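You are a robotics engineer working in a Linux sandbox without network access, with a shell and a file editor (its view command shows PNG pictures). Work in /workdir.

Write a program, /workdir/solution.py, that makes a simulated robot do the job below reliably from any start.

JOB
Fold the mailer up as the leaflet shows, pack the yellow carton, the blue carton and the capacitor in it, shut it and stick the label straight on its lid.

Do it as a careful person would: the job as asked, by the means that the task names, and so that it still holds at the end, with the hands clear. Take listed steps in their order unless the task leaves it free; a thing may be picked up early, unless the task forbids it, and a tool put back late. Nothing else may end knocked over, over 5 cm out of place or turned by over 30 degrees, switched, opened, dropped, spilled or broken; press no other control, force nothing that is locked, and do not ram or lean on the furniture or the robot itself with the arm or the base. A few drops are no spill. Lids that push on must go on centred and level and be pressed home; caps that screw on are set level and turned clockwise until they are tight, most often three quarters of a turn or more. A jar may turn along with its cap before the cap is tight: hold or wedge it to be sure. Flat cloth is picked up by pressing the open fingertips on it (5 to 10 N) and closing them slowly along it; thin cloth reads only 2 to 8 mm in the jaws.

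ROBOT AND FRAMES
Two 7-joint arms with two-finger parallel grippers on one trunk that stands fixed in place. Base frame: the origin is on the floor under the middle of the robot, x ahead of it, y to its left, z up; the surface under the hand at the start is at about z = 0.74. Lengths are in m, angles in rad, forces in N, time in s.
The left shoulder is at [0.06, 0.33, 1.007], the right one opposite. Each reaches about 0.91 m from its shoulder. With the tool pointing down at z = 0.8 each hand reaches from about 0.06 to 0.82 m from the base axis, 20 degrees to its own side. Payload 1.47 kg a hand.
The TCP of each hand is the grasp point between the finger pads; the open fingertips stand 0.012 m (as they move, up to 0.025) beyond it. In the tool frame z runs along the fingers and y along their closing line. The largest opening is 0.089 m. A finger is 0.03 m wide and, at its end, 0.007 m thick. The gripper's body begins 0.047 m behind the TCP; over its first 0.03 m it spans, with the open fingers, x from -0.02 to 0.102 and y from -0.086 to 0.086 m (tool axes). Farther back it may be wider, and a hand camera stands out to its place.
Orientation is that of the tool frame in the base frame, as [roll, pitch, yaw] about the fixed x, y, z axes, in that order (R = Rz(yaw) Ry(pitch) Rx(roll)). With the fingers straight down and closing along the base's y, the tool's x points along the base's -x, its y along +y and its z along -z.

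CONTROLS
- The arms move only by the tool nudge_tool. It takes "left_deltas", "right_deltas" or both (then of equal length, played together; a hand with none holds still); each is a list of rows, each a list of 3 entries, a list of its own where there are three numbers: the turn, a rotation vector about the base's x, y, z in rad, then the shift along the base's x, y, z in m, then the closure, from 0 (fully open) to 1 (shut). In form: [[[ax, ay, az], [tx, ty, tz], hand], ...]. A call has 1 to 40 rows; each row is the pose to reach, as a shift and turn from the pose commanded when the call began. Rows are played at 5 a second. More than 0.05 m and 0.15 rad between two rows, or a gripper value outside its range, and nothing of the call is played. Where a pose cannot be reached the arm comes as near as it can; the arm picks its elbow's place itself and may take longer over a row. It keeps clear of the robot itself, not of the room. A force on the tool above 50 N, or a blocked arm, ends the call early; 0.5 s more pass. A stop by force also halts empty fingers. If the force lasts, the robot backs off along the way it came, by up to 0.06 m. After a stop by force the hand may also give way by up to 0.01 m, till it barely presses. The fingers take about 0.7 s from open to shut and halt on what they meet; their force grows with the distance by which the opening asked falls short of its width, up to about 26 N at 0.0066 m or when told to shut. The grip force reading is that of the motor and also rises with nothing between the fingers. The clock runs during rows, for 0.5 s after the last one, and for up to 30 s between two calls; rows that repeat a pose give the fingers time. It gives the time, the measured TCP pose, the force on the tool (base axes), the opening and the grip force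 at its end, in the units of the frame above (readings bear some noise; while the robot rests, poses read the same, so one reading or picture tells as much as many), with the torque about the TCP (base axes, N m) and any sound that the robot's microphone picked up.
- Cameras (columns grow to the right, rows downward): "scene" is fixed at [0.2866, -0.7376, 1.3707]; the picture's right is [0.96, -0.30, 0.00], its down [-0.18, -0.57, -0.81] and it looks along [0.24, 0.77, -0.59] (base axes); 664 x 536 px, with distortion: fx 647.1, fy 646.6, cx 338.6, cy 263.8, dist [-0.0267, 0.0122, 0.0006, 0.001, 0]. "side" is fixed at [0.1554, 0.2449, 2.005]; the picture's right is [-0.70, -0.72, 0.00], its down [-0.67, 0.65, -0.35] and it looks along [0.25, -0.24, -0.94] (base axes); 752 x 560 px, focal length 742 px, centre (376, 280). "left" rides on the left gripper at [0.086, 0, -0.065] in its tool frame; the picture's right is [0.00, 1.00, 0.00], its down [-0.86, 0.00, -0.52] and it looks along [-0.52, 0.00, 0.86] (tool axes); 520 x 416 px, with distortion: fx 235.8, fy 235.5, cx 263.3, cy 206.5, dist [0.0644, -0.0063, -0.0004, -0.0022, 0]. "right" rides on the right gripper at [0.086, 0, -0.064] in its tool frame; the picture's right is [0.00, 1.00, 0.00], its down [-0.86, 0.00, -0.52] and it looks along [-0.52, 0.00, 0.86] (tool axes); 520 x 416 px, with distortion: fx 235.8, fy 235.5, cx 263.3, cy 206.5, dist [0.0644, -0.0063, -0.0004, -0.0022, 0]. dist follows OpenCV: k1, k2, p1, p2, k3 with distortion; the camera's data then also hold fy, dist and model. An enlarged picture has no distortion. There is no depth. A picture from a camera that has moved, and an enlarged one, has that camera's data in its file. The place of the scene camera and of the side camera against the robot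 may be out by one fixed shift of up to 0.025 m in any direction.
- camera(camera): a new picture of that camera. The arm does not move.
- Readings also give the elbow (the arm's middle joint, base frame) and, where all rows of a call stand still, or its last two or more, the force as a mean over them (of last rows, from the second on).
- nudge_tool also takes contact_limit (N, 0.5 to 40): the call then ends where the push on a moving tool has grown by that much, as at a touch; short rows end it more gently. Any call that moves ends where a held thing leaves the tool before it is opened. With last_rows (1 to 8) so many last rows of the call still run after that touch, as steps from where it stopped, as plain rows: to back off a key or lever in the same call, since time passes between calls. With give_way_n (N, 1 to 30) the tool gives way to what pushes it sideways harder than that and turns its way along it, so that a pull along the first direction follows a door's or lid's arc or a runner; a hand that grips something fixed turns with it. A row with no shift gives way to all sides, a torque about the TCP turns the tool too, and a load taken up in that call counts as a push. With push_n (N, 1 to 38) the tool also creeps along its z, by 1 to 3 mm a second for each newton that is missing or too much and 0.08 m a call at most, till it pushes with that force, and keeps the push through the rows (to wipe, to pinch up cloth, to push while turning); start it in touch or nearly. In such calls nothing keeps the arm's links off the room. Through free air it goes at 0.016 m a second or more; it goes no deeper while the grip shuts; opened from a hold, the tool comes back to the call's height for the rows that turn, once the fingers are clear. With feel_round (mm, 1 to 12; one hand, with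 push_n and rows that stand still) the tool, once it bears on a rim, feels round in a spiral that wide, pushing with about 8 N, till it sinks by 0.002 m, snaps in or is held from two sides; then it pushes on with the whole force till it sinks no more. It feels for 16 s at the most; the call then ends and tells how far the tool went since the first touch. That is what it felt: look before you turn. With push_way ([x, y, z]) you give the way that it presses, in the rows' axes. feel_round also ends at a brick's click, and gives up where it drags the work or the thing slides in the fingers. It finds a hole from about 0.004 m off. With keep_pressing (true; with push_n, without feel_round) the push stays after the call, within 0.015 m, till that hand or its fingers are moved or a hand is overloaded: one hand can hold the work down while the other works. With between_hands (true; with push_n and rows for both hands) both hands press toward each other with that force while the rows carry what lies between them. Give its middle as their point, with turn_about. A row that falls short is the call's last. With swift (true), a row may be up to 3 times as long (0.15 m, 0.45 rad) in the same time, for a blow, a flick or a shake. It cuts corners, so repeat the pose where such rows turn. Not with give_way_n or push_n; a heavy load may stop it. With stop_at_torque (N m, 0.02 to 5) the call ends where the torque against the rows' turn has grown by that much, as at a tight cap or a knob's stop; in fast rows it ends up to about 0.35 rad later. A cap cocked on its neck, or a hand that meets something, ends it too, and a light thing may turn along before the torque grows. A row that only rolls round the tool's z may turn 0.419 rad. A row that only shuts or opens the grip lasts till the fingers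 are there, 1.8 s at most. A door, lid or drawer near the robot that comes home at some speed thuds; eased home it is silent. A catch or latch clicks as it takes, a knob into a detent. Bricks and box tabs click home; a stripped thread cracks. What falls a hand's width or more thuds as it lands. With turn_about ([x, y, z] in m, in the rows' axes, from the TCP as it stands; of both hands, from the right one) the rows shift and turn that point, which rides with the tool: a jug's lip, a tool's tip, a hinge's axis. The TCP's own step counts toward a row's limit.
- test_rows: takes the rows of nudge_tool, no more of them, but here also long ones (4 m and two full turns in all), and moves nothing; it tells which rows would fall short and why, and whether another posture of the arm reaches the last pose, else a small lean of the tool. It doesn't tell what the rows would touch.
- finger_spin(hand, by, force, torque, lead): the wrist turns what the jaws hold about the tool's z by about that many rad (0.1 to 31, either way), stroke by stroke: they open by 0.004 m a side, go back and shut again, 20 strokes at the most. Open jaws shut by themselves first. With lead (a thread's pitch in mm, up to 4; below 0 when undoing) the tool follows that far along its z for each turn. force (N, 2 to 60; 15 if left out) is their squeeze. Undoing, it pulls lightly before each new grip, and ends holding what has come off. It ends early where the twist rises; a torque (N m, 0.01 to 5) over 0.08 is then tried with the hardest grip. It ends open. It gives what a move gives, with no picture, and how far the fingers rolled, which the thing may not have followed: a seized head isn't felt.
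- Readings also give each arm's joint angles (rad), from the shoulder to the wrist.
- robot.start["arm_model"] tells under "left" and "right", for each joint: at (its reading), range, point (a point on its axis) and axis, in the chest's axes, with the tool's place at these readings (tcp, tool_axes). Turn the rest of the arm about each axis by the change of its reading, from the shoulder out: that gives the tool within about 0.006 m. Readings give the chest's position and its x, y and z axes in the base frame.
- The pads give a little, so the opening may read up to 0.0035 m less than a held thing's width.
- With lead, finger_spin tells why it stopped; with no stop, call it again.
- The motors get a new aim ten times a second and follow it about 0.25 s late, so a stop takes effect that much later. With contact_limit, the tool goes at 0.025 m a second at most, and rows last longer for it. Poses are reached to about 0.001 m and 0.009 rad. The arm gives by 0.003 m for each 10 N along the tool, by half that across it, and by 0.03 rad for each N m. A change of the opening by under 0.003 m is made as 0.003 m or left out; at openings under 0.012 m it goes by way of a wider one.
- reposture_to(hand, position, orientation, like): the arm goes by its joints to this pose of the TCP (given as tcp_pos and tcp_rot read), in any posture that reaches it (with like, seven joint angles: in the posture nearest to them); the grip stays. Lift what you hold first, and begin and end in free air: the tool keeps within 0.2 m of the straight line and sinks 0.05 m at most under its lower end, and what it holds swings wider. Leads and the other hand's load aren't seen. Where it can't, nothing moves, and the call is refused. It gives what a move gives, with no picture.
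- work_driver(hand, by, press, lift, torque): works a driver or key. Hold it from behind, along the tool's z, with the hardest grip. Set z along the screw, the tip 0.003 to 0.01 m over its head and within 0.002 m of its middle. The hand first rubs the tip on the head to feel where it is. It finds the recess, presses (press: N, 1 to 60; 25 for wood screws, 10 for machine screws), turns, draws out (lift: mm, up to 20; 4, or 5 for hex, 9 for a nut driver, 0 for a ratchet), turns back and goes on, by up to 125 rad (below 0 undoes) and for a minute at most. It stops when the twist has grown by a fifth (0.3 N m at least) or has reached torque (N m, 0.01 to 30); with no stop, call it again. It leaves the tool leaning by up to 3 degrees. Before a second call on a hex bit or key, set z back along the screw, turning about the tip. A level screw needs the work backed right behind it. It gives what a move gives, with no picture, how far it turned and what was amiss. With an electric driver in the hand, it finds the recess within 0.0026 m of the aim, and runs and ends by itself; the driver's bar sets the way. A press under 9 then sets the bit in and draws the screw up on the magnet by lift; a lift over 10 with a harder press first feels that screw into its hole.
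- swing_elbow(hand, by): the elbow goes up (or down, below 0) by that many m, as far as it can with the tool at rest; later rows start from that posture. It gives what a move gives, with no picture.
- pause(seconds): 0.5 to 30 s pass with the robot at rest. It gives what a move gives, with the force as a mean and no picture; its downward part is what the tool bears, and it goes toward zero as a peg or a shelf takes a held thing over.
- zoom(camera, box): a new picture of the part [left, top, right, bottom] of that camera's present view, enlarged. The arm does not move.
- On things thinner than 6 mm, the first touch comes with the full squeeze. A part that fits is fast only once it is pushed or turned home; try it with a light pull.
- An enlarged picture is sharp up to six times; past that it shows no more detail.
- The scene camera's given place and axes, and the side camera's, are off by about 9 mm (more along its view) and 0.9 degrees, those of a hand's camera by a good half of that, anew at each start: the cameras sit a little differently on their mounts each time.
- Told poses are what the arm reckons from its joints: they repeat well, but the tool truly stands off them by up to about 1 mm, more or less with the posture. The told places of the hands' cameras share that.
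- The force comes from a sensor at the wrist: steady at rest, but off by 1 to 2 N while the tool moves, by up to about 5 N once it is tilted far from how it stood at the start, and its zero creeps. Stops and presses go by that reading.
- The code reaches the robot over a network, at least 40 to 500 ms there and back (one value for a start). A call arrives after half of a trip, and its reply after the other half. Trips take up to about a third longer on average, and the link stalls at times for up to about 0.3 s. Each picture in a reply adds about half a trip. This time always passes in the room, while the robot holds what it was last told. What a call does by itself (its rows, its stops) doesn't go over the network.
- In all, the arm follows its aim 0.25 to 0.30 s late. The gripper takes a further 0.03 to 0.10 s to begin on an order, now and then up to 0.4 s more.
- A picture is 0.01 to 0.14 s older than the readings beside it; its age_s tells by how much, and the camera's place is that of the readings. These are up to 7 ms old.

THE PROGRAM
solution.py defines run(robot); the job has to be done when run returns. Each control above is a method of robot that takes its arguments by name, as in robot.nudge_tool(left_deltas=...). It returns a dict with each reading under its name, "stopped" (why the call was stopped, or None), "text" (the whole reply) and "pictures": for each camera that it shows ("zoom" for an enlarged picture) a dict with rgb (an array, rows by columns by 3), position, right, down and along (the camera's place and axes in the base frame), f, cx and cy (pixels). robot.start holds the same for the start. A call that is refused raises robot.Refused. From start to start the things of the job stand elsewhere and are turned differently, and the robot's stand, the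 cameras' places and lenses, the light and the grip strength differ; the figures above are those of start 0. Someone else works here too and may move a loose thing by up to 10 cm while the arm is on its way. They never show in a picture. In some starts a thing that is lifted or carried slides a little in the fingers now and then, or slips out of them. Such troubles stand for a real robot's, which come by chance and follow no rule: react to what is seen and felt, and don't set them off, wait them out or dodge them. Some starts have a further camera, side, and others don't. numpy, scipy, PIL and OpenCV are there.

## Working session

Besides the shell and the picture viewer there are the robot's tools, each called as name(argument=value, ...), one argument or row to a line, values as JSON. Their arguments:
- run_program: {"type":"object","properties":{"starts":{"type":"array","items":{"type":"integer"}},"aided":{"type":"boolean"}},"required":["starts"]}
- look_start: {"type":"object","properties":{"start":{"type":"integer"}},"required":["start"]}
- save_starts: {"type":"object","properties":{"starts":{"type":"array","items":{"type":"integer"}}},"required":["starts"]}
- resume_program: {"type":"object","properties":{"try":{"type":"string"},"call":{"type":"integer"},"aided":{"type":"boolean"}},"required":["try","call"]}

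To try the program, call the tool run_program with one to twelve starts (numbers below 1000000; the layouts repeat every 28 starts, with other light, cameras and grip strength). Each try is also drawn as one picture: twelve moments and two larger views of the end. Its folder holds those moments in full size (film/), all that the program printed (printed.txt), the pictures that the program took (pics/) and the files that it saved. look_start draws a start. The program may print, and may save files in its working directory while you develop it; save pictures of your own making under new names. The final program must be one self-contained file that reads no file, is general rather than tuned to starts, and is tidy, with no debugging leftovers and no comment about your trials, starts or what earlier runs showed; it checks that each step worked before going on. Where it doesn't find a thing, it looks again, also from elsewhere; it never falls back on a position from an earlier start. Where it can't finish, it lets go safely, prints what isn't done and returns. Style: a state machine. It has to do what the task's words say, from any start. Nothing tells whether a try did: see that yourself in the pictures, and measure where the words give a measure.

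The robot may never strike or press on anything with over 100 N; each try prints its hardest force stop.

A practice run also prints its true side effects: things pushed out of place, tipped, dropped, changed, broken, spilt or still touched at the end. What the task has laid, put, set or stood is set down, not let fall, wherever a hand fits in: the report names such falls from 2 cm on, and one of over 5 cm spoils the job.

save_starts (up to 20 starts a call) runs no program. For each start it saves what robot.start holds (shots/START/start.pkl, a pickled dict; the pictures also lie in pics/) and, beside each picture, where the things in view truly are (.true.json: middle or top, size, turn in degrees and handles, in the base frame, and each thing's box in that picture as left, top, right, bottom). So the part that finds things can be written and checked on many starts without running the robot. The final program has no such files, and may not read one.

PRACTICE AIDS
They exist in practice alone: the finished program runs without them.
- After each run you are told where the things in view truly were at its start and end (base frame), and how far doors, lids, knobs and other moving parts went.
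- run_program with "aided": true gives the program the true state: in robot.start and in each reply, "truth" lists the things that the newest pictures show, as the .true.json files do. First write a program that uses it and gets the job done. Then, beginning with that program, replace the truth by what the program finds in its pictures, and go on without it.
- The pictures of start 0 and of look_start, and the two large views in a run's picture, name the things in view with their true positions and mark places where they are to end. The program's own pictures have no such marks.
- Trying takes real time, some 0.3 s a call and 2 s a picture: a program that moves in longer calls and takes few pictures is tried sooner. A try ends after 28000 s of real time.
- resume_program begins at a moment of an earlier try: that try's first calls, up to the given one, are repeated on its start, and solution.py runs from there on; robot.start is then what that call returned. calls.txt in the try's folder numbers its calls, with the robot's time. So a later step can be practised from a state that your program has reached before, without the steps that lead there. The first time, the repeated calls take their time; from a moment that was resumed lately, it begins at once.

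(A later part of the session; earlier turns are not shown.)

```bash
cd /workdir; cat dev/dbg.py dev/steps.py; cat dev/mk.sh dev/lg.sh dev/show.sh
```

```text
# ---------------- debugging aids
from PIL import Image
import pickle
LOG=open('log.txt','w')
def log(*a):
    print(*[np.round(x,1).tolist() if isinstance(x,np.ndarray) else (round(float(x),2) if isinstance(x,(float,np.floating)) else x) for x in a],file=LOG,flush=True)
SHORT={'front wall':'F','back wall':'B','lid':'lid','tuck flap':'tuck','front ear':'fe','back ear':'be','outer wall':'out','wall top':'top','inner wall':'in','lid wing':'wing'}
class Dbg:
    def __init__(s,arms,F=None): s.a=arms; s.F=F; s.n=0; s.cams={}; s.T={}; s.take(arms.reply)
    def take(s,z):
        for t in z.get('truth',[]): s.T[t['name']]=t
    def true_frame(s):
        s.take(s.a.reply); m=s.T['mailer']; return Frame(1000*m['centre'][0],1000*m['centre'][1],m['yaw'])
    def truth(s,z=None):
        z=z or s.a.reply; s.take(z); o=[]
        for t in z.get('truth',[]):
            if 'now' in t:
                n=t['name'][7:]; p=''
                if n.startswith('left '): p,n='L',n[5:]
                if n.startswith('right '): p,n='R',n[6:]
                if abs(t['now'])>0.5: o.append('%s%s=%.0f'%(p,SHORT.get(n,n),t['now']))
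            elif t['name']=='mailer': o.append('M%s y%.0f t%.0f'%(s.F.local(1000*np.array(t['centre'])).round(0).astype(int).tolist(),wrap(t['yaw']-s.F.yaw),t['tilt']))
        return ' '.join(o)
    def st(s,tag=''):
        a=s.a; r=a.reply
        o=[x for h in HANDS for x in (h[0],s.F.local(a.measured(h).about(a.aim[h].point).at),a.force(h)@s.F.axes)]
        log(tag,'t',r['time'],*o,'|',s.truth(),(r.get("stopped") or "")[:200],*[l[:160] for l in r['text'].split('\n') if 'sound' in l or 'click' in l or 'short' in l])
    def snap(s,tag='',cam='scene',at=(0,0,40),r=200):
        R=s.a.robot
        if cam in HANDS: z=R.camera(camera=cam)
        else:
            if cam not in s.cams: s.cams[cam]=R.camera(camera=cam)['pictures'][cam]
            c=s.cams[cam]
            d=s.F.world(at)/1000-c['position']; zz=d@c['along']
            u,v=c['cx']+c['f']*(d@c['right'])/zz, c['cy']+c['f']*(d@c['down'])/zz; w=c['f']*r/1000/zz; H,W=c['rgb'].shape[:2]
            z=R.zoom(camera=cam,box=[max(0,u-w),max(0,v-w*H/W),min(W,u+w),min(H,v+w*H/W)])
        s.n+=1
        Image.fromarray(list(z['pictures'].values())[0]['rgb']).save('s%02d_%s.png'%(s.n,tag))
        if 'truth' in z: log('   snap',tag,s.truth(z))
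        return z
def begin(robot,F=None):
    a=Arms(robot); d=Dbg(a,F)
    if F is None:
        if 'mailer' not in d.T: d.take(robot.camera(camera='scene'))
        d.F=d.true_frame()
    def go(tag=None,left=None,right=None,**kw):
        r=a.move({h:p for h,p in (('left',left),('right',right)) if p is not None},**kw)
        if tag is not None or r: d.st(tag or '')
        return r
    return a,d,go
def hold(a,d,h,pose,n=30):
    a.move({h:[pose.moved(UP*40),pose.moved(UP*1.5)]})
    sh=np.array([60,330 if h=='left' else -330,0])-pose.at*[1,1,0]
    a.move({h:a.aim[h].moved(unit(sh)*0.3*n)},step=1.2,dwell=6,push_n=n,push_way=[0,0,-1],keep_pressing=True); d.st('hold')
def let_go(a,h,z=40):
    a.resync(h); a.lift_off(h,z)
NAMES={'front wall':'front','back wall':'back','tuck flap':'tuck','outer wall':'outer','wall top':'top','inner wall':'inner','lid wing':'wing'}
def true_name(n):
    n=n[7:]
    for k,v in NAMES.items(): n=n.replace(k,v)
    return n
def true_box(d,box=None,cam='scene',tag='look',**kw):
    z=d.snap(tag,cam=cam,**kw)
    ang=dict(box.angles) if box else {}
    T={t['name']:t for t in z['truth']}
    if 'mailer' not in T:
        z2=d.a.robot.camera(camera='scene'); T.update({t['name']:t for t in z2['truth']})
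    for n,t in T.items():
        if 'now' in t: ang[true_name(n)]=t['now']
    m=T['mailer']; c=1000*np.array(m['centre']); yaw=m['yaw']
    P=[];Q=[]
    b=Mailer(Frame(c[0],c[1],yaw),ang)
    for n,t in T.items():
        if 'pivot' in t and true_name(n) in ('left outer','right outer','front','back','left top','right top','left inner','right inner') and m['tilt']<1:
            n=true_name(n); P.append(b.place(n,[*PANELS[n][1],1.5])[:2]); Q.append(1000*np.array(t['pivot'][:2]))
    if len(P)>=3:
        P=np.array(P+[[0,0]]);Q=np.array(Q+[c[:2]]); p=P-P.mean(0); q=Q-Q.mean(0)
        y=np.degrees(np.arctan2((p[:,0]*q[:,1]-p[:,1]*q[:,0]).sum(),(p*q).sum())); o=Q.mean(0)-yaw_matrix(y)[:2,:2]@P.mean(0)
        if abs(wrap(y-yaw))<0.8 and np.linalg.norm(o-c[:2])<1.2: b.frame=Frame(*o,y)
    d.F=b.frame
    return b
def label_tools(d,B):
    def lab(z):
        for t in z.get('truth',[]):
            if t['name']=='label': log('   label',B.local(1000*np.array(t['centre'])),wrap(t['yaw']-B.yaw),t['tilt'],np.array(t['foot_top_z'])*1000-740)
    def look(at,cam='scene',r=70):
        d.F=Frame(at[0],at[1],0,at[2]); z=d.snap(at=(0,0,0),r=r,cam=cam); d.F=B; lab(z)
    return lab,look

SPIN={'left':-90,'right':270}
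TIP=[(x,y,0) for x in (-15,15) for y in (-6.5,6.5)]
def touching(box,panel,flat,spin,lean,points=TIP,centre=(0,0,0)):
    """Pose with the foremost of these points of the shut fingers on the panel's outer face."""
    n=box.inward(panel); at=box.place(panel,[*flat,0.0])
    p=box.frame.pose(at,spin,lean,0,centre)
    ahead=((np.array(points)-centre)@p.axes.T@box.frame.axes@n).max()
    return p.moved(-ahead*box.frame.axes@n)
def pin(a,d,box,hand,u,v,lean,n=26,z=3):
    s=SIDES[hand]
    hold(a,d,hand,box.frame.pose((u,v,z),SPIN[hand],lean,0,(0,-s*6.5,0)),n)
def edge_lift(a,go,box,hand,u,hinge_v,length,top,lean,overlap=6.0):
    P=box.frame.pose; s=SIDES[hand]
    def E(al,ov,dz=0): return P((u,hinge_v-(length-ov)*cos(al),(length-ov)*sin(al)+dz+.3),SPIN[hand],lean,0,(-15,-s*6.5,0))
    ov=lambda p:overlap*(1-.6*sin(p)**2)
    go('free',**{hand:[E(0,-6,90),E(0,-6,6),E(0,-6)]},dwell=1)
    go('edge',**{hand:E(0,overlap)},step=4,dwell=1)
    go('lift',**{hand:[E(p,ov(p)) for p in [2]+list(range(5,top+1,5))]},dwell=1)
    return E,ov
def lid_push(box,back,lid=10,r=175,u=70):
    b=box.folded({'back':back,'lid':lid,'tuck':2})
    return touching(b,'tuck',(u,51.6+r),270,(45,-5),[(15,6.5,0),(15,-6.5,0),(15,9,-22)],(15,9,-22))
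def ear_push(box,side,end,angle):
    s=SIDES[side]; e=-1 if end=='front' else 1; name=f'{side} {end} ear'
    if end=='back': lean=(s*np.interp(angle,[45,100,150],[50,30,15]),np.interp(angle,[20,100,150],[0,-12,-15]))
    else: lean=(s*np.interp(angle,[0,100,150],[20,22,15]),0)
    return touching(box.folded({name:angle}),name,(s*(EAR_U+34),e*(HALF_V+10)),SPIN[side],lean)
def pad_lift(a,go,box,hand,hinge,way,length,spin,top,push=8.0,tilt=4.0,tag=''):
    P=box.frame.pose; way=np.array([*way,0.0]); hinge=np.array([*hinge,0.0])
    near=np.sign(P((0,0,0),spin).axes[:,1]@box.frame.axes@way)
    def E(al,ov,dz=0): return P(hinge+way*(length-ov)*cos(al)+UP*((length-ov)*sin(al)+dz),spin,way[:2]*tilt,FULL_GAP,(0,near*44.4,0))
    go(None,**{hand:[E(0,-8,100),E(0,-8,8)]},dwell=1)
    f0=a.force(hand)
    ov=push/1.3
    go(tag+'edge',**{hand:[E(0,-6,-.3),E(0,ov,-.3)]},step=4,dwell=2)
    log('  df',(a.force(hand)-f0)@box.frame.axes)
    O=lambda p:ov*(1-.6*sin(p)**2)
    go(tag+'lift1',**{hand:[E(0,ov,1.5),E(0,ov,3),E(0,ov,5),E(np.degrees(8/length),ov)]},dwell=2)
    log('  df',(a.force(hand)-f0)@box.frame.axes)
    go(tag+'lift',**{hand:[E(p,O(p)) for p in range(10,top+1,5)]},dwell=2)
    log('  df',(a.force(hand)-f0)@box.frame.axes)
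    return E,O
def lid_push(box,hand,back,lid=10,r=175,u=70):
    s=SIDES[hand]; b=box.folded({'back':back,'lid':lid,'tuck':2})
    return touching(b,'tuck',(s*u,51.6+r),SPIN[hand],(s*45,-5),[(15,6.5,0),(15,-6.5,0),(15,s*9,-22)],(15,s*9,-22))
HELD={}
def bear(a,d,h,n):
    sh=unit(np.array([60,330 if h=='left' else -330,0])-a.aim[h].at*[1,1,0])*0.3*n
    a.move({h:a.aim[h].moved(sh)},step=1.2,dwell=6,push_n=n,push_way=[0,0,-1],keep_pressing=True); d.st('hold'); HELD[h]=(sh,n)
def ease(a,h):
    sh,n=HELD.pop(h)
    a.move({h:a.aim[h].moved(-sh+UP*n*.65)},step=6,dwell=1); a.resync(h)
def wall_grip(box,hand,gap,dz=0,u=45):
    s=SIDES[hand]; b=box.folded({'front':87})
    return box.frame.pose(b.place('front',(s*u,-51.6-34,1.5))+UP*dz,180 if s<0 else 0,(s*20,-3),gap)
def grip_hold(a,d,go,box,hand,n=12):
    go(None,**{hand:[wall_grip(box,hand,40,130),wall_grip(box,hand,40,40),wall_grip(box,hand,40)]})
    go('grip',**{hand:wall_grip(box,hand,0)},dwell=1); log('gap',a.gap(hand))
    bear(a,d,hand,n)
def grip_release(a,d,go,hand):
    ease(a,hand); d.st('eased')
    go(None,**{hand:a.aim[hand].but(gap=40)},dwell=1)
    go('released',**{hand:[a.aim[hand].moved(UP*40),a.aim[hand].moved(UP*130)]})
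def fold_ear(a,d,go,box,side,end,top=145,wait=5):
    s=SIDES[side]; e=-1 if end=='front' else 1; X=box.frame.axes
    Q=lambda t: ear_push(box,side,end,t)
    st=Q(-12)
    go(end+' in',**{side:[st.moved(X@[s*50,0,110]),st.moved(X@[s*50,0,30]),st]})
    go(end+' over',**{side:[Q(t) for t in list(range(0,top,15))+[top]]},dwell=1)
    true_box(d,box,at=(s*80,0,40),r=130); d.F=box.frame
    a.wait(wait)
    go(end+' back',**{side:[Q(t) for t in list(range(top-15,55,-15))]+[Q(60).moved(X@[s*35,0,20]),Q(60).moved(X@[s*50,0,110])]})
def roll_side(a,d,go,box,side,nudge=True,look=True):
    s=SIDES[side]; P=box.frame.pose; X=box.frame.axes
    def see(tag):
        if look: true_box(d,box,at=(s*80,0,50),r=140,tag=tag,cam='side'); d.F=box.frame
    other='left' if s>0 else 'right'
    S=lambda b,**k: lid_push(box,side,b,0,**k)
    if nudge: go('nudge',**{side:[S(68,u=160),S(68),S(80),S(90),S(99),S(90),S(75),S(70,u=160)]},dwell=1)
    ease(a,other); level=a.aim[other]
    axis=X@[0,-s*8.0,0]; pivot=box.frame.world((-s*HALF_U,0,0))
    tilted=level.but(at=pivot+turn(axis)@(level.at-pivot),lean=level.lean+(X@[-s*8.0,0,0])[:2])
    out=P((s*240,0,10),SPIN[side],(s*30,-6))
    go('tilt',**{other:[level,tilted],side:[out.moved(UP*100),out]},dwell=1)
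    pass
    def C(th,psi,lam,r=44):
        b=box.folded({side+' outer':th,side+' top':psi/2,side+' inner':psi/2})
        return touching(b,side+' inner',(s*(151.4+r),0),SPIN[side],(s*lam,-6))
    go('under',**{side:out.moved(X@[-s*38,0,0])},dwell=1)
    go('level',**{other:level},step=5)
    bear(a,d,other,12)
    see('under')
    go('up',**{side:[C(t,10,30,r) for t,r in ((12,52),(22,52),(35,52),(45,49),(55,46),(65,44),(75,44),(85,44))]},dwell=1)
    pass
    go('over',**{side:[C(90,p,np.interp(p,[20,75],[30,0])) for p in (20,35,50,65,75)]},dwell=1)
    see('over')
    def J(phi,outer,r=44):
        u=79.3-r*cos(phi)-1.5*sin(phi); z=60.6-r*sin(phi)+1.5*cos(phi)+1.5
        return P((s*(u+outer)/2,0,z),SPIN[side],(0,-6),outer-u)
    go('open',**{side:J(-15,102)},dwell=2)
    go('down',**{side:[J(0,102),J(12,100),J(22,92),J(35,89),J(50,88.5)]},dwell=1,step=10)
    K=lambda u,z,g: P((s*(u+g/2),0,z),SPIN[side],(0,-6),g)
    go('low',**{side:[K(58,22,31),K(60,11,29)]},dwell=1,step=5)
    go('pinch',**{side:K(77.8,11,9.6)},dwell=4,step=3); log('gap',a.gap(side))
    go('seat',**{side:K(77.8,6,9.6)},dwell=2,step=3)
    go('let',**{side:K(70,8,25)},dwell=2)
    go('away',**{side:[a.aim[side].moved(UP*60),a.aim[side].moved(X@[s*60,-30,150])]})
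    see('done')
def back_push(box,back,r,u=55):
    """left hand on the outside of the back wall / lid, r from the back crease"""
    w=np.clip((r-50)/125,0,1); lid=10*w
    b=box.folded({'back':back,'lid':lid,'tuck':2*w}); panel='back' if r<59 else 'lid' if r<159 else 'tuck'
    return touching(b,panel,(-(u+(70-u)*w),51.6+r),-90,(-15-30*w,10-15*w),[(15,6.5,0),(15,-6.5,0),(15,-9,-22)],(15,-9*w,-22*w))
def ear_push(box,side,end,angle):
    s=SIDES[side]; e=-1 if end=='front' else 1; name=f'{side} {end} ear'
    if end=='back': lean=(s*np.interp(angle,[45,100,150],[35,25,15]),np.interp(angle,[20,100,150],[0,-12,-15])); r=np.interp(angle,[45,90],[40,34])
    else: lean=(s*np.interp(angle,[0,100,150],[20,22,15]),0); r=34
    return touching(box.folded({name:angle}),name,(s*(EAR_U+r),e*(HALF_V+11)),SPIN[side],lean)
def fold_ear(a,d,go,box,side,end,top=148,wait=5):
    s=SIDES[side]; e=-1 if end=='front' else 1; X=box.frame.axes
    Q=lambda t: ear_push(box,side,end,t)
    st=Q(-25)
    go(None,**{side:[st.moved(X@[s*35,0,110]),st.moved(X@[s*35,0,30]),st]})
    go(end+' over',**{side:[Q(t) for t in list(range(0,top,15))+[top]]},dwell=1)
    a.wait(wait)
    go(end+' back',**{side:[Q(t) for t in list(range(top-15,55,-15))]+[Q(60).moved(X@[s*35,0,20]),Q(60).moved(X@[s*50,0,110])]})

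def wing_push(box,side,angle):
    s=SIDES[side]; name=side+' wing'
    lean=(s*np.interp(angle,[45,100,160],[35,28,20]),np.interp(angle,[20,100,160],[0,-15,-28]))
    return touching(box.folded({name:angle,'back':89,'lid':np.interp(angle,[0,90,160],[6,0,-8])}),name,(s*(WING_U+33),110.4+35),SPIN[side],lean)
def fold_wing(a,d,go,box,side,top=165,wait=6):
    s=SIDES[side]; X=box.frame.axes
    Q=lambda t: wing_push(box,side,t)
    st=Q(-30)
    go(None,**{side:[st.moved(X@[s*50,0,70]),st.moved(X@[s*50,0,0]),st]})
    go('wing over',**{side:[Q(t) for t in list(range(0,top,15))+[top]]},dwell=1)
    true_box(d,box,at=(s*60,30,100),r=140,cam='side'); d.F=box.frame
    a.wait(wait); d.st('waited')
    go('wing back',**{side:[Q(t) for t in list(range(top-15,55,-15))]+[Q(60).moved(X@[s*45,0,10]),Q(60).moved(X@[s*70,-50,80])]})
def wall_grip(box,hand,gap,dz=0,u=45,lean=20):
    s=SIDES[hand]; b=box.folded({'front':88})
    p=box.frame.pose(b.place('front',(s*u,-51.6-34,1.5)),180 if s<0 else 0,(s*lean,-2),gap)
    return p.moved(-p.axes[:,2]*min(dz,40)+UP*max(dz-40,0))
def grip_hold(a,d,go,box,hand,n=12,**k):
    W=lambda g,dz=0: wall_grip(box,hand,g,dz,**k)
    go(None,**{hand:[W(40,130),W(40,40),W(40)]})
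    go('grip',**{hand:W(0)},dwell=1); log('gap',a.gap(hand))
    bear(a,d,hand,n)
def tuck_grip(box,hand,lid,tuck,gap,u=30):
    s=SIDES[hand]; b=box.folded({'back':89,'lid':lid,'tuck':tuck})
    return box.frame.pose(b.place('tuck',(s*u,210.2+25,1.5)),180 if s<0 else 0,(0,-(lid+tuck-1)),gap)
def vee(box,hand,lid,tuck,d,gap=None,u=30):
    """front fingertip on the tuck, d from its crease; rear fingertip on the lid"""
    s=SIDES[hand]; b=box.folded({'back':89,'lid':lid,'tuck':tuck})
    c=b.place('tuck',(s*u,210.2+d,0))
    if lid+tuck<91: c=c+[0,7,0]
    if gap is None:
        p0,p1=b.place('lid',(s*u,110.4,0)),b.place('lid',(s*u,210.2,0))
        gap=min(FULL_GAP,np.interp(c[2],[p0[2],p1[2]],[p0[1],p1[1]])-c[1])
    return box.frame.pose(c+[0,gap/2,0],180 if s<0 else 0,(0,0),gap)
def lid_down(box,hand,lid,r,u=30):
    s=SIDES[hand]; b=box.folded({'back':89,'lid':lid})
    return box.frame.pose(b.place('lid',(s*u,110.4+r,0))-[0,44.4,0],180 if s<0 else 0,(0,0),FULL_GAP)
def rim_pin(box,hand):
    s=SIDES[hand]
    return box.frame.pose((s*62,-53.5,61),SPIN[hand],(s*10,-18),0,(-8,-s*6.5,0))
def firm(a,d,go,tag,hand,poses,holder,**k):
    """go through the poses, resuming after a false 'left the tool' stop"""
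    for i in range(4):
        r=go(tag,**{hand:poses},**k)
        if not r or 'left the tool' not in r: return r
        if holder:
            a.resync(holder); bear(a,d,holder,12)
        here=a.aim[hand].tcp; j=int(np.argmin([np.linalg.norm(p.tcp-here) for p in poses])); poses=poses[j:]
def vee(box,hand,lid,tuck,d,gap=None,u=38):
    """front fingertip on the tuck, d from its crease; rear fingertip on the lid"""
    s=SIDES[hand]; b=box.folded({'back':89,'lid':lid,'tuck':tuck})
    c=b.place('tuck',(s*u,210.2+d,0)); lean=max(0,lid+tuck/2-90); across=np.array([0,cos(lean),sin(lean)])
    if lid+tuck<91: c=c+[0,7,0]
    if gap is None:
        n=b.inward('lid'); gap=min(FULL_GAP,(b.place('lid',(s*u,110.4,0))-c)@n/(across@n))
    return box.frame.pose(c+across*gap/2-UP*2,180 if s<0 else 0,(0,-lean),gap)
def lid_down(box,hand,lid,r,gap=FULL_GAP,u=38):
    s=SIDES[hand]; b=box.folded({'back':89,'lid':lid})
    return box.frame.pose(b.place('lid',(s*u,110.4+r,0))-[0,gap/2,2],180 if s<0 else 0,(0,0),gap)
#!/bin/bash
cd /workdir; cat dev/motion.py dev/model.py dev/dbg.py dev/steps.py - > solution.py
#!/bin/bash
# short log of the last run: dev/lg.sh [lines] [regex of angle names to drop]
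cd /workdir; d=${RUN:-$(ls -d runs/* | tail -1)}; echo $d; tail -n ${1:-60} $d/log.txt | sed -E "s/ (${2:-zzz})=[-0-9]+//g; s/, /,/g" | cut -c1-${W:-240}; date
#!/bin/bash
cd /workdir; rm -f v/a.png; d=${RUN:-$(ls -d runs/* | tail -1)}; echo $d; tail -n ${3:-80} $d/log.txt; ls $d/s[0-9]*.png >/dev/null 2>&1 && python3 dev/mont.py v/a.png ${1:-4} ${2:-450} $d/s[0-9]*.png; date
```

```bash
cd /workdir; for f in dev/exp_walls.py dev/exp_back.py dev/exp_ears.py dev/exp_lid.py dev/exp_label.py runs/038_start24/solution.py runs/040_start24/solution.py runs/041_start24/solution.py runs/045_start24/solution.py; do echo "=== $f"; awk '/^def run\(/{p=1} p' $f; done
```

```text
=== dev/exp_walls.py
def run(robot):
    a,d,go=begin(robot,Frame(514.8,-3,-89.43)); box=Mailer(d.F); P=box.frame.pose
    pin(a,d,box,'right',30,85,(20,0))
    E,O=pad_lift(a,go,box,'left',(-40,51.6),(0,-1),162.2,180,45,7)
    R=lambda th,r=42,dv=0: P((-40,-51.6-r*cos(th)+dv,r*sin(th)),180,(0,-45),FULL_GAP,(0,-44.4,0))
    go('off',left=[E(p,O(p)) for p in (37,29,22)]+[E(22,-14),R(25,dv=-35),R(12,dv=-25),R(12)],dwell=1)
    box2=true_box(d,box,at=(0,0,40)); d.F=box.frame
    if box2.angles['back']<10: return
    let_go(a,'right',40); d.st('let go')
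    pin(a,d,box,'right',50,-5,(20,-8))
    box=true_box(d,box); P=box.frame.pose
    go('front',left=[R(t) for t in range(20,71,10)],dwell=1)
    go('back',left=[R(t) for t in (55,40)]+[R(40,dv=-30),P((-150,-130,150),180,(0,-10),0)],dwell=1)
    S=lambda b,lid=10,**k: lid_push(box,'left',b,lid,**k)
    go('under',left=[P((-150,-130,150),-90),S(40,0,u=160),S(25,0,u=110),S(8,0,u=110),S(8,0)],dwell=1)
    box=true_box(d,box,at=(0,50,50))
    go('lid',left=[S(b,min(b/3,10)) for b in range(15,96,10)],dwell=1)
    box=true_box(d,box,at=(0,50,50))
    go('back',left=[S(85,8),S(70,4),S(55,0),S(35,0)],dwell=1)
    let_go(a,'right',80)
    pin(a,d,box,'right',165,0,(15,0))
    box=true_box(d,box,at=(0,50,50)); P=box.frame.pose
    go('over',left=[S(b,min((b-35)/5,10)) for b in list(range(35,140,10))+[143]],dwell=1)
    box=true_box(d,box,at=(0,0,50)); a.wait(6); d.st('waited')
    go('back',left=[S(b,(b-80)/8) for b in range(135,70,-10)]+[S(70,0,u=160)],dwell=1)
    box=true_box(d,box,at=(0,0,50)); P=box.frame.pose
    W=lambda al: touching(box.folded({'front':al}),'front',(30,-51.6-44),-90,(-10,-15),centre=(-15,0,0))
    go('front',left=[P((-200,0,160),-90),P((-100,-120,130),-90),W(20).moved([-25,0,80]),W(20).moved([-25,0,5])],dwell=1)
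    go('over',left=[W(b) for b in list(range(35,140,10))+[146]],dwell=1)
    box=true_box(d,box,at=(0,0,50)); a.wait(6); d.st('waited')
    go('back',left=[W(b) for b in range(135,60,-10)]+[W(65).moved([-10,0,100])],dwell=1)
    box=true_box(d,box,at=(0,0,50))
    go(left=P((-200,-50,160),-90))
    let_go(a,'right',120)
    box=true_box(d,box,at=(0,0,50))
=== dev/exp_back.py
def run(robot):
    a,d,go=begin(robot,Frame(505,-14,-89)); box=Mailer(d.F,{'front':32,'back':42})
    a.aim['left']=a.aim['left'].but(gap=0); a.aim['right']=a.aim['right'].but(gap=0); HELD['right']=(unit(np.array([60,-330,0])-a.aim['right'].at*[1,1,0])*7.8,26)
    box=true_box(d,box,at=(0,50,50)); P=box.frame.pose
    S=lambda b,lid=10,**k: lid_push(box,'left',b,lid,**k)
    K=lambda b,r: back_push(box,b,r)
    go('over',left=[S(b,min((b-35)/5,10)) for b in list(range(35,130,10))+[132]],dwell=1)
    go('slide',left=[K(134,r) for r in (150,125,100,75,48)],dwell=1)
    box2=true_box(d,box,at=(0,0,50),cam='side'); d.F=box.frame
    go('more',left=[K(b,48) for b in (140,146,151,156)],dwell=1)
    box2=true_box(d,box,at=(0,0,50)); d.F=box.frame; a.wait(8); d.st('waited')
    go('slide',left=[K(145,48)]+[K(134,r) for r in (48,75,100,125,150)]+[S(132)],dwell=1)
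    go('back',left=[S(b,(b-90)/8) for b in range(125,70,-10)]+[S(70,0,u=160)],dwell=1)
    box=true_box(d,box,at=(0,0,50)); P=box.frame.pose
    W=lambda al: touching(box.folded({'front':al}),'front',(30,-51.6-44),-90,(-10,-15),centre=(-15,0,0))
    go('front',left=[P((-200,0,160),-90),P((-100,-120,130),-90),W(20).moved([-25,0,80]),W(20).moved([-25,0,5])],dwell=1)
    go('over',left=[W(b) for b in list(range(35,140,10))+[146]],dwell=1)
    box=true_box(d,box,at=(0,0,50)); a.wait(6); d.st('waited')
    go('back',left=[W(b) for b in range(135,60,-10)]+[W(65).moved([-10,0,100])],dwell=1)
    go(left=P((-200,-80,180),180))
    ease(a,'right'); go(right=[a.aim['right'].moved(UP*60),P((260,-120,200),270)])
    for i in range(3):
        box=true_box(d,box,at=(0,0,50),cam='side'); a.wait(8); d.st('waited')
=== dev/exp_ears.py
def run(robot):
    a,d,go=begin(robot,Frame(505,-14,-89)); box=Mailer(d.F,{'front':82,'back':79,'lid':6}); P=box.frame.pose
    go(right=P((230,-60,180),270),left=P((-200,-80,180),180))
    box=true_box(d,box,at=(0,0,50)); 
    grip_hold(a,d,go,box,'left'); box=true_box(d,box,at=(0,0,50))
    fold_ear(a,d,go,box,'right','back'); fold_ear(a,d,go,box,'right','front')
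    grip_release(a,d,go,'left')
    go(right=P((230,-60,180),0),left=P((-200,-80,180),-90))
    box=true_box(d,box,at=(0,0,50)); 
    grip_hold(a,d,go,box,'right'); box=true_box(d,box,at=(0,0,50))
    fold_ear(a,d,go,box,'left','back'); fold_ear(a,d,go,box,'left','front')
    box=true_box(d,box,at=(0,0,50),cam='side'); 
=== dev/exp_lid.py
def run(robot):
    a,d,go=begin(robot,Frame(505,-11,-87)); box=Mailer(d.F,{'front':87,'back':88,'lid':1}); P=box.frame.pose
    a.aim['right']=a.aim['right'].but(gap=0); HELD['right']=(unit(np.array([60,-330,0])-a.aim['right'].at*[1,1,0])*3.6,12)
    a.aim['left']=a.aim['left'].but(gap=FULL_GAP)
    box=true_box(d,box,at=(0,0,80),cam='side'); P=box.frame.pose
    V=lambda l,t,d_,g=None: vee(box,'left',l,t,d_,g)
    F=lambda tag,poses,**k: firm(a,d,go,tag,'left',poses,'right',**k)
    F('push',[V(l,t,40,FULL_GAP) for l,t in ((0,35),(2,45),(4,58),(5,70),(6,82),(6,95),(6,110))],dwell=1)
    F('vee',[V(8,120,38,70),V(10,128,36)],dwell=2); log(a.gap('left'))
    F('carry',[V(20,128,33),V(30,127,31),V(40,126,30),V(50,124,29)],dwell=1); log(a.gap('left'))
    b=true_box(d,box,at=(0,0,80)); d.F=box.frame
    if b.angles['lid']<40: return
    F('in',[V(58,120,28),V(65,116,27),V(70,112,25)],dwell=1); log(a.gap('left'))
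    true_box(d,box,at=(0,0,80)); d.F=box.frame
    D=lambda l,r,g=FULL_GAP: lid_down(box,'left',l,r,g)
    F('shut',[D(72,72,45),D(74,74)],dwell=2,step=12)
    true_box(d,box,at=(0,0,80)); d.F=box.frame
    ease(a,'right'); go('leave',right=[a.aim['right'].moved(box.frame.axes@[20,-30,20]),P((200,-120,200),270)])
    firm(a,d,go,'shut','left',[D(80,78),D(86,80),D(93,80)],None,dwell=2,step=12)
    true_box(d,box,at=(0,0,80),cam='side'); d.F=box.frame
    firm(a,d,go,'more','left',[D(98,80)],None,dwell=4,step=12)
    go('up',left=a.aim['left'].moved(UP*100),dwell=2)
    a.wait(5)
    go(left=P((-200,-80,200),180))
    true_box(d,box,at=(0,0,80),cam='side')
=== dev/exp_label.py
def run(robot):
    a,d,go=begin(robot,Frame(500,-13,-82)); B=d.F; a.aim['right']=a.aim['right'].but(gap=0)
    lab,look=label_tools(d,B)
    H=lambda v,z,gap,p=22: B.pose((20,v,z),0,(0,-(90-p)),gap)
    T=lambda v,z,u=20: B.pose((u,v,z),180,(0,0),0)
    go('above',left=[T(20,150,-60),T(20,90),T(20,63)],dwell=1); lab(a.reply)
    bear(a,d,'left',8); lab(a.reply); look(B.world((20,0,65)))
    go('open',right=[H(-22,75,10)],dwell=3); lab(a.reply)
    for v in (-26,-32,-40,-50):
        go('out',right=[H(v,76,10)],dwell=2,step=3); lab(a.reply)
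    look(B.world((20,0,65)))
    go('out',right=[H(-70,90,10),H(-120,140,10)],dwell=2,step=10); lab(a.reply)
    ease(a,'left'); go(left=[T(20,80),T(20,150,-150)]); lab(a.reply); look(B.world((20,0,65)),'side',r=110); look(B.world((20,0,65)),r=70)
    for v in (0,-25):
        go(left=[T(v,100),T(v,63)]); bear(a,d,'left',8); lab(a.reply); ease(a,'left'); go(left=T(v,90))
    go(left=T(20,150,-150)); look(B.world((20,0,65)),'side',r=110); look(B.world((20,0,65)),r=70)
=== runs/038_start24/solution.py
def run(robot):
    a,d,go=begin(robot,Frame(505,-12,-88)); box=Mailer(d.F,{'front':87,'back':88,'lid':1})
    a.aim['left']=a.aim['left'].but(gap=0)
    box=true_box(d,box,at=(0,0,50),cam='side'); P=box.frame.pose; s=1; side='right'; X=box.frame.axes
    K=lambda u,z,g: P((s*u,0,z),SPIN[side],(0,-6),g)
    for u,z,g in ((82.6,11,0),(82.6,9,0),(82.6,7,0),(82.6,5,0),(82.5,8,25)):
        go('push',**{side:K(u,z,g)},dwell=3,step=3)
        log(u,z,g,a.gap(side),a.reply['right_grip_force'],[l for l in a.reply['text'].split('\n') if not l.startswith(('left','right','chest','time'))])
    go('away',**{side:[a.aim[side].moved(UP*60),a.aim[side].moved(X@[s*20,-30,150])]})
    box=true_box(d,box,at=(-50,0,50),cam='side')
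=== runs/040_start24/solution.py
def run(robot):
    a,d,go=begin(robot,Frame(505,-11,-87)); box=Mailer(d.F,{'front':87,'back':88,'lid':1}); P=box.frame.pose
    box=true_box(d,box,at=(0,0,80),cam='side'); 
    grip_hold(a,d,go,box,'right',u=39,lean=30)
    if a.gap('right')>6: return
    fold_wing(a,d,go,box,'left',top=157,wait=5)
    box=true_box(d,box,at=(0,0,80),cam='side'); P=box.frame.pose
    G=lambda l,t,g: tuck_grip(box,'left',l,t,g)
    go('above',left=[P((-170,0,260),180,gap=50),G(0,0,50).moved(UP*60),G(0,0,50)],dwell=1)
    go('grip',left=G(0,0,0),dwell=1); log(a.gap('left'))
    go('turn',left=[G(-t/9,t,0) for t in range(10,91,10)],dwell=1)
    a.wait(4)
    go('back',left=[G(0,t,0) for t in (75,62,50)],dwell=1)
    go('open',left=G(0,50,40),dwell=1)
    p=a.aim['left']; p=p.moved(-p.axes[:,2]*50)
    V=lambda l,t,d_,g=None: vee(box,'left',l,t,d_,g)
    go('away',left=[p,V(0,35,40,FULL_GAP).moved(UP*50),V(0,35,40,FULL_GAP)],dwell=1)
    box=true_box(d,box,at=(0,0,120))
    go('push',left=[V(l,t,40,FULL_GAP) for l,t in ((2,45),(4,58),(5,70),(6,82),(6,95),(6,110))],dwell=1)
    true_box(d,box,at=(0,0,120)); d.F=box.frame
    go('vee',left=[V(8,120,38,70),V(10,128,36)],dwell=2); log(a.gap('left'))
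    true_box(d,box,at=(0,0,120)); d.F=box.frame
    grip_release(a,d,go,'right')
    go(right=P((200,-120,200),0))
    true_box(d,box,at=(0,0,120)); d.F=box.frame
    go('carry',left=[V(20,128,33),V(30,127,31),V(40,126,30),V(50,124,29)],dwell=1); log(a.gap('left'))
    true_box(d,box,at=(0,0,80)); d.F=box.frame
    go('in',left=[V(58,120,29),V(65,115,29)],dwell=1); log(a.gap('left'))
    true_box(d,box,at=(0,0,80)); d.F=box.frame
    D=lambda l,r: lid_down(box,'left',l,r)
    go('shut',left=[D(66,26),D(70,45),D(76,70),D(84,80),D(91,85)],dwell=2,step=12)
    true_box(d,box,at=(0,0,80)); d.F=box.frame
    go('up',left=a.aim['left'].moved(UP*100),dwell=2)
    a.wait(5)
    true_box(d,box,at=(0,0,80))
=== runs/041_start24/solution.py
def run(robot):
    a,d,go=begin(robot,Frame(505,-11,-87)); box=Mailer(d.F,{'front':87,'back':88,'lid':1}); P=box.frame.pose
    a.aim['right']=a.aim['right'].but(gap=0); HELD['right']=(unit(np.array([60,-330,0])-a.aim['right'].at*[1,1,0])*3.6,12)
    a.aim['left']=a.aim['left'].but(gap=FULL_GAP)
    grip_release(a,d,go,'right')
    box=true_box(d,box,at=(0,0,80),cam='side'); P=box.frame.pose
    p=rim_pin(box,'right')
    go(right=[P((120,-120,170),270),p.moved(UP*40),p.moved(UP*2)]); bear(a,d,'right',12)
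    box=true_box(d,box,at=(0,0,80),cam='side'); P=box.frame.pose
    V=lambda l,t,d_,g=None: vee(box,'left',l,t,d_,g,u=35)
    F=lambda tag,poses,**k: firm(a,d,go,tag,'left',poses,'right',**k)
    F('push',[V(l,t,40,FULL_GAP) for l,t in ((0,35),(2,45),(4,58),(5,70),(6,82),(6,95),(6,110))],dwell=1)
    F('vee',[V(8,120,38,70),V(10,128,36)],dwell=2); log(a.gap('left'))
    F('carry',[V(20,128,33),V(30,127,31)],dwell=1); log(a.gap('left'))
    true_box(d,box,at=(0,0,80)); d.F=box.frame
    F('carry',[V(40,126,30),V(50,124,29)],dwell=1); log(a.gap('left'))
    b=true_box(d,box,at=(0,0,80)); d.F=box.frame
    if b.angles['lid']<40: return
    F('in',[V(58,120,29),V(65,115,29)],dwell=1); log(a.gap('left'))
    true_box(d,box,at=(0,0,80)); d.F=box.frame
    D=lambda l,r: lid_down(box,'left',l,r,u=35)
    F('shut',[D(66,26),D(70,35),D(74,45)],dwell=2,step=12)
    true_box(d,box,at=(0,0,80)); d.F=box.frame
    ease(a,'right'); go('leave',right=[a.aim['right'].moved(box.frame.axes@[20,-30,20]),P((200,-120,200),270)])
    firm(a,d,go,'shut','left',[D(76,70),D(84,80),D(91,85)],None,dwell=2,step=12)
    true_box(d,box,at=(0,0,80),cam='side'); d.F=box.frame
    go('up',left=a.aim['left'].moved(UP*100),dwell=2)
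    a.wait(5)
    go(left=P((-200,-80,200),180))
    true_box(d,box,at=(0,0,80),cam='side')
=== runs/045_start24/solution.py
def run(robot):
    a,d,go=begin(robot,Frame(500,-13,-82)); B=d.F
    L=Frame(549,-341,-71,815.5)
    def lab(z):
        for t in z.get('truth',[]):
            if t['name']=='label': log('   label',L.local(1000*np.array(t['centre'])),B.local(1000*np.array(t['centre'])),t['yaw'],t['tilt'],t['size'],t['foot_top_z'])
    def look(at,cam='scene',r=70):
        d.F=Frame(at[0],at[1],0,at[2]); z=d.snap(at=(0,0,0),r=r,cam=cam); d.F=B; lab(z)
    H=lambda v,z,gap,p=22: L.pose((0,v,z),0,(0,-(90-p)),gap)
    go('turn',right=[L.pose((0,-60,150),0,gap=24),H(-70,40,24)],dwell=1)
    go('near',right=[H(-50,6,24),H(-22,0,24)],dwell=1)
    look(L.origin)
    go('pinch',right=[H(-22,1,12),H(-22,3,0)],dwell=3); log(a.gap('right'),a.reply['right_grip_force'])
    look(L.origin)
    go('lift',right=[H(-21,10,0)],dwell=3,step=3); look(L.origin)
    go('lift',right=[H(-19,25,0)],dwell=3,step=3); look(L.origin)
    go('lift',right=[H(-30,60,0)],dwell=3,step=6); look(L.world((0,0,45))); look(L.world((0,0,45)),'side')
    log(a.gap('right'),a.reply['right_grip_force'])
```

```bash
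cd /workdir; cat dev/vis.py dev/pics.py dev/kin.py dev/mont.py; cat /tmp/outl.py | head -90; ls runs/047_start24 runs/047_start24/pics | head -40
```

```text
import numpy as np, cv2, pickle, json, glob
def project(c,P):
    d=np.asarray(P,float)-c['position']; z=d@c['along']; x=d@c['right']/z; y=d@c['down']/z
    if 'dist' in c and c['dist'] is not None:
        k1,k2,p1,p2,k3=c['dist']; r2=x*x+y*y; s=1+k1*r2+k2*r2*r2+k3*r2**3
        x,y=x*s+2*p1*x*y+p2*(r2+2*x*x),y*s+p1*(r2+2*y*y)+2*p2*x*y
        z=np.where(r2>3,-1,z)
    return np.stack([c['cx']+c['f']*x,c['cy']+c.get('fy',c['f'])*y],-1),z
def ortho(c,x0,x1,y0,y1,res,z=0.74):
    X,Y=np.meshgrid(np.arange(x1,x0,-res),np.arange(y1,y0,-res),indexing='ij')
    uv,d=project(c,np.stack([X,Y,np.full_like(X,z)],-1)); uv[d<=0]=-10
    return cv2.remap(c['rgb'],uv[...,0].astype('f4'),uv[...,1].astype('f4'),cv2.INTER_LINEAR)
def start(s): return pickle.load(open(f'/workdir/shots/{s}/start.pkl','rb'))
def truth(s):
    T={}
    for f in glob.glob(f'/workdir/shots/{s}/pics/*.true.json'):
        for t in json.load(open(f))['things']: T[t['name']]=t
    return T
import json, numpy as np, cv2
from PIL import Image
def load(path):
    path=path[:-4] if path.endswith('.png') else path
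    j=json.load(open(path+'.json')); j['rgb']=np.array(Image.open(path+'.png').convert('RGB'))
    for k in ('position','right','down','along'): j[k]=np.array(j[k])
    return j
import numpy as np, pickle
from scipy.spatial.transform import Rotation as Rot
def rv(v):
    v=np.asarray(v,float); a=np.linalg.norm(v)
    if a<1e-12: return np.eye(3)
    k=v/a; K=np.array([[0,-k[2],k[1]],[k[2],0,-k[0]],[-k[1],k[0],0]])
    return np.eye(3)+np.sin(a)*K+(1-np.cos(a))*K@K
def logR(R): return Rot.from_matrix(R).as_rotvec()
class Kin:
    def __init__(s,m,chest=(0,0,1.007)):
        s.q0=np.array(m['at']); s.lim=np.array(m['range']); s.P=np.array(m['point'])+chest
        s.A=np.array(m['axis']); s.A/=np.linalg.norm(s.A,axis=1)[:,None]
        s.tcp=np.array(m['tcp'])+chest; s.R0=Rot.from_matrix(np.array(m['tool_axes']).T).as_matrix()
    def fk(s,q):
        R=np.eye(3); t=np.zeros(3); P=[];A=[]
        for i in range(7):
            P.append(R@s.P[i]+t); A.append(R@s.A[i])
            Q=rv(s.A[i]*(q[i]-s.q0[i])); t=t+R@(s.P[i]-Q@s.P[i]); R=R@Q
        return R@s.tcp+t,R@s.R0,np.array(P),np.array(A)
    def ik(s,p,R,q,n=60,qn=None):
        q=np.array(q,float)
        for k in range(n):
            pp,RR,P,A=s.fk(q)
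            e=np.r_[p-pp,0.3*logR(R@RR.T)]
            if np.linalg.norm(e)<1e-4 and (qn is None or k>15): return q,True
            J=np.vstack([np.cross(A,pp-P).T,0.3*A.T])
            Jp=J.T@np.linalg.inv(J@J.T+1e-4*np.eye(6))
            d=Jp@e
            if qn is not None and k<n-10: d+=0.2*(np.eye(7)-Jp@J)@(qn-q)
            m=np.abs(d).max()
            if m>0.3: d*=0.3/m
            q=np.clip(q+d,s.lim[:,0],s.lim[:,1])
        return q,np.linalg.norm(e)<1e-3
if __name__=='__main__':
    d=pickle.load(open('shots/0/start.pkl','rb'))
    for h in ('left','right'):
        K=Kin(d['arm_model'][h]); p,R,P,A=K.fk(np.zeros(7)); print(h,p.round(4),R.round(2),P.round(4),A.round(2),sep='\n')
#!/usr/bin/env python3
"""mont.py out cols width files..."""
import sys
from PIL import Image, ImageDraw
out,cols,w=sys.argv[1],int(sys.argv[2]),int(sys.argv[3]); fs=sys.argv[4:]
ims=[Image.open(f).convert('RGB') for f in fs]
h=max(int(i.size[1]*w/i.size[0]) for i in ims)
rows=(len(ims)+cols-1)//cols
W=Image.new('RGB',(cols*w,rows*h))
for k,(i,f) in enumerate(zip(ims,fs)):
    j=i.resize((w,int(i.size[1]*w/i.size[0])),Image.LANCZOS)
    d=ImageDraw.Draw(j); n=f.split('/')[-1][:-4]; d.rectangle([0,0,7*len(n),12],fill='black'); d.text((1,0),n,fill='yellow')
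    W.paste(j,((k%cols)*w,(k//cols)*h))
W.save(out)
import sys; sys.path.insert(0,'/tmp')
from rect import *
V0=np.array([(0,-100.4),(7,-103),(10,-110.4),(82.4,-110.4),(82.5,-108.5),(105,-107),(129,-93),(129,-58),(126,-54.5),(82.4,-54.5),(85.8,-51.6),(91,-53),(144.9,-53),(145,-49.5),(208,-46.5),(208,-12),(211,-10),(211,10),(208,12),(208,46.5),(145,49.5),(144.9,53),(91,53),(85.8,51.6),(82.4,54.5),(126,54.5),(129,58),(129,93),(105,107),(82.5,108.5),(82.4,110.4),(74.7,112.5),(82,114),(92,119),(105,130),(116,145),(124,160),(124,183),(74.7,203),(74.7,210.2),(70,210.3),(70,243),(68.5,251),(64,257),(58,260.5),(50,262),(0,262)])
skip={8,9,10,15,16,17,22,23,24,29,30,31}
def pts(V):
    P=[];N=[];
    for i in range(len(V)-1):
        if i in skip: continue
        L=np.linalg.norm(V0[i+1]-V0[i]); 
        if L<4: continue
        t=np.linspace(1.5/L,1-1.5/L,max(2,int(L/3)))[:,None]; d=unit(V[i+1]-V[i])
        for s in (1,-1):
            P.append((V[i]+t*(V[i+1]-V[i]))*[s,1]); N.append(np.tile([d[1]*s,-d[0]],(len(t),1)))
    n=sum(map(len,P))
    for v in (-51.6,51.6,110.4,210.2):
        u=np.arange(-60,61,4.); P.append(np.c_[u,u*0+v]); N.append(np.tile([0,1.],(len(u),1)))
    for s in (1,-1):
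        for u,v0,v1 in ((85.8,20,45),(85.8,-45,-20),(82.4,-100,-62),(82.4,62,100),(74.7,122,195),(148.15,-42,42)):
            v=np.arange(v0,v1,3.); P.append(np.c_[v*0+u*s,v]); N.append(np.tile([1.,0],(len(v),1)))
    P=np.vstack(P);N=np.vstack(N)
    return np.c_[P,np.full(len(P),3.)],np.c_[N,np.zeros(len(P))],n
def unpack(x): return x[:7],Frame(*(np.array([514,-4,-89])+x[7:10])),V0+x[10:].reshape(-1,2)
x=np.zeros(10+V0.size); x[:7]=[-4.5,-.3,-5,0,.28,-.36,0]
for rng in (8,5,3,2,2):
    cx,F,V=unpack(x); P,N,n=pts(V); obs=[]
    for c in C:
        cc=corr(c,cx); im=c['rgb'].astype(float); ch=gaussian_filter(im[...,0]-im[...,2],0.7); lum=gaussian_filter(im.mean(-1),0.7)
        bad=cv2.dilate(cv2.morphologyEx((lum<85).astype('u1'),cv2.MORPH_OPEN,np.ones((9,9))),np.ones((21,21)))
        s=np.arange(-rng-3,rng+3.01,.2); uv,_=project(cc,F.world(P[:,None]+N[:,None]*s[:,None])/1000)
        g=lambda I: map_coordinates(I,[uv[...,1],uv[...,0]],order=1,cval=np.nan)
        a=g(ch); l=g(lum); ok=np.isfinite(a).all(1)&(g(bad.astype(float)).max(1)==0)
        a=np.nan_to_num(a); l=np.nan_to_num(l)
        sc=-np.gradient(gaussian_filter(a,(0,1.5)),axis=1); sc[n:]=-gaussian_filter(l,(0,8))[n:]
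        sc[:,np.abs(s)>rng]=-1e9; k=sc.argmax(1); ok&=np.abs(s[k])<rng-.3
        i=np.nonzero(ok)[0]; obs.append((i,uv[i,k[i]]))
    def res(x):
        cx,F,V=unpack(x); P,N,n=pts(V); r=[]
        for c,(i,q) in zip(C,obs):
            cc=corr(c,cx); T=np.cross(N[i],[0,0,1]); p=project(cc,F.world(P[i])/1000)[0]; t=project(cc,F.world(P[i]+T)/1000)[0]-p; m=project(cc,F.world(P[i]+N[i])/1000)[0]-p
            cr=lambda a,b:a[:,0]*b[:,1]-a[:,1]*b[:,0]
            r.append(cr(q-p,t)/cr(m,t)*np.where(i<n,1,.6))
        return np.r_[np.concatenate(r),x[:7]*[.05,.05,.05,.5,.5,.5,1],x[10:]*0.25]
    o=least_squares(res,x,loss='soft_l1',f_scale=0.4,max_nfev=6); x=o.x; print(rng,x[:10].round(2),np.median(np.abs(o.fun)).round(2))
cx,F,V=unpack(x); print([tuple(v) for v in V.round(1).tolist()])
S=8
im=[rect(corr(C[i],cx),*b,1/S,F) for i,b in ((6,(70,220,-115,15)),(8,(55,140,-5,125)))]
for j,b in zip(im,((70,220,-115,15),(55,140,-5,125))):
    for u in range(b[0]//10*10,b[1],10):
        for v in range(b[2]//10*10,b[3],10): cv2.circle(j,((u-b[0])*S,(b[3]-v)*S),1,(0,0,255),-1)
    for v in V: cv2.circle(j,(int((v[0]-b[0])*S),int((b[3]-v[1])*S)),2,(255,0,0),-1)
Image.fromarray(np.hstack(im)).save('/workdir/v/a.png')
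runs/047_start24:
calls.txt
film
film.png
log.txt
pics
printed.txt
s01_.png
s02_.png
s03_.png
s04_.png
s05_.png
s06_.png
solution.py

runs/047_start24/pics:
307_scene.json
307_scene.png
308_zoom.json
308_zoom.png
314_zoom.json
314_zoom.png
318_side.json
318_side.png
319_zoom.json
319_zoom.png
320_zoom.json
320_zoom.png
331_zoom.json
331_zoom.png
332_zoom.json
332_zoom.png
```

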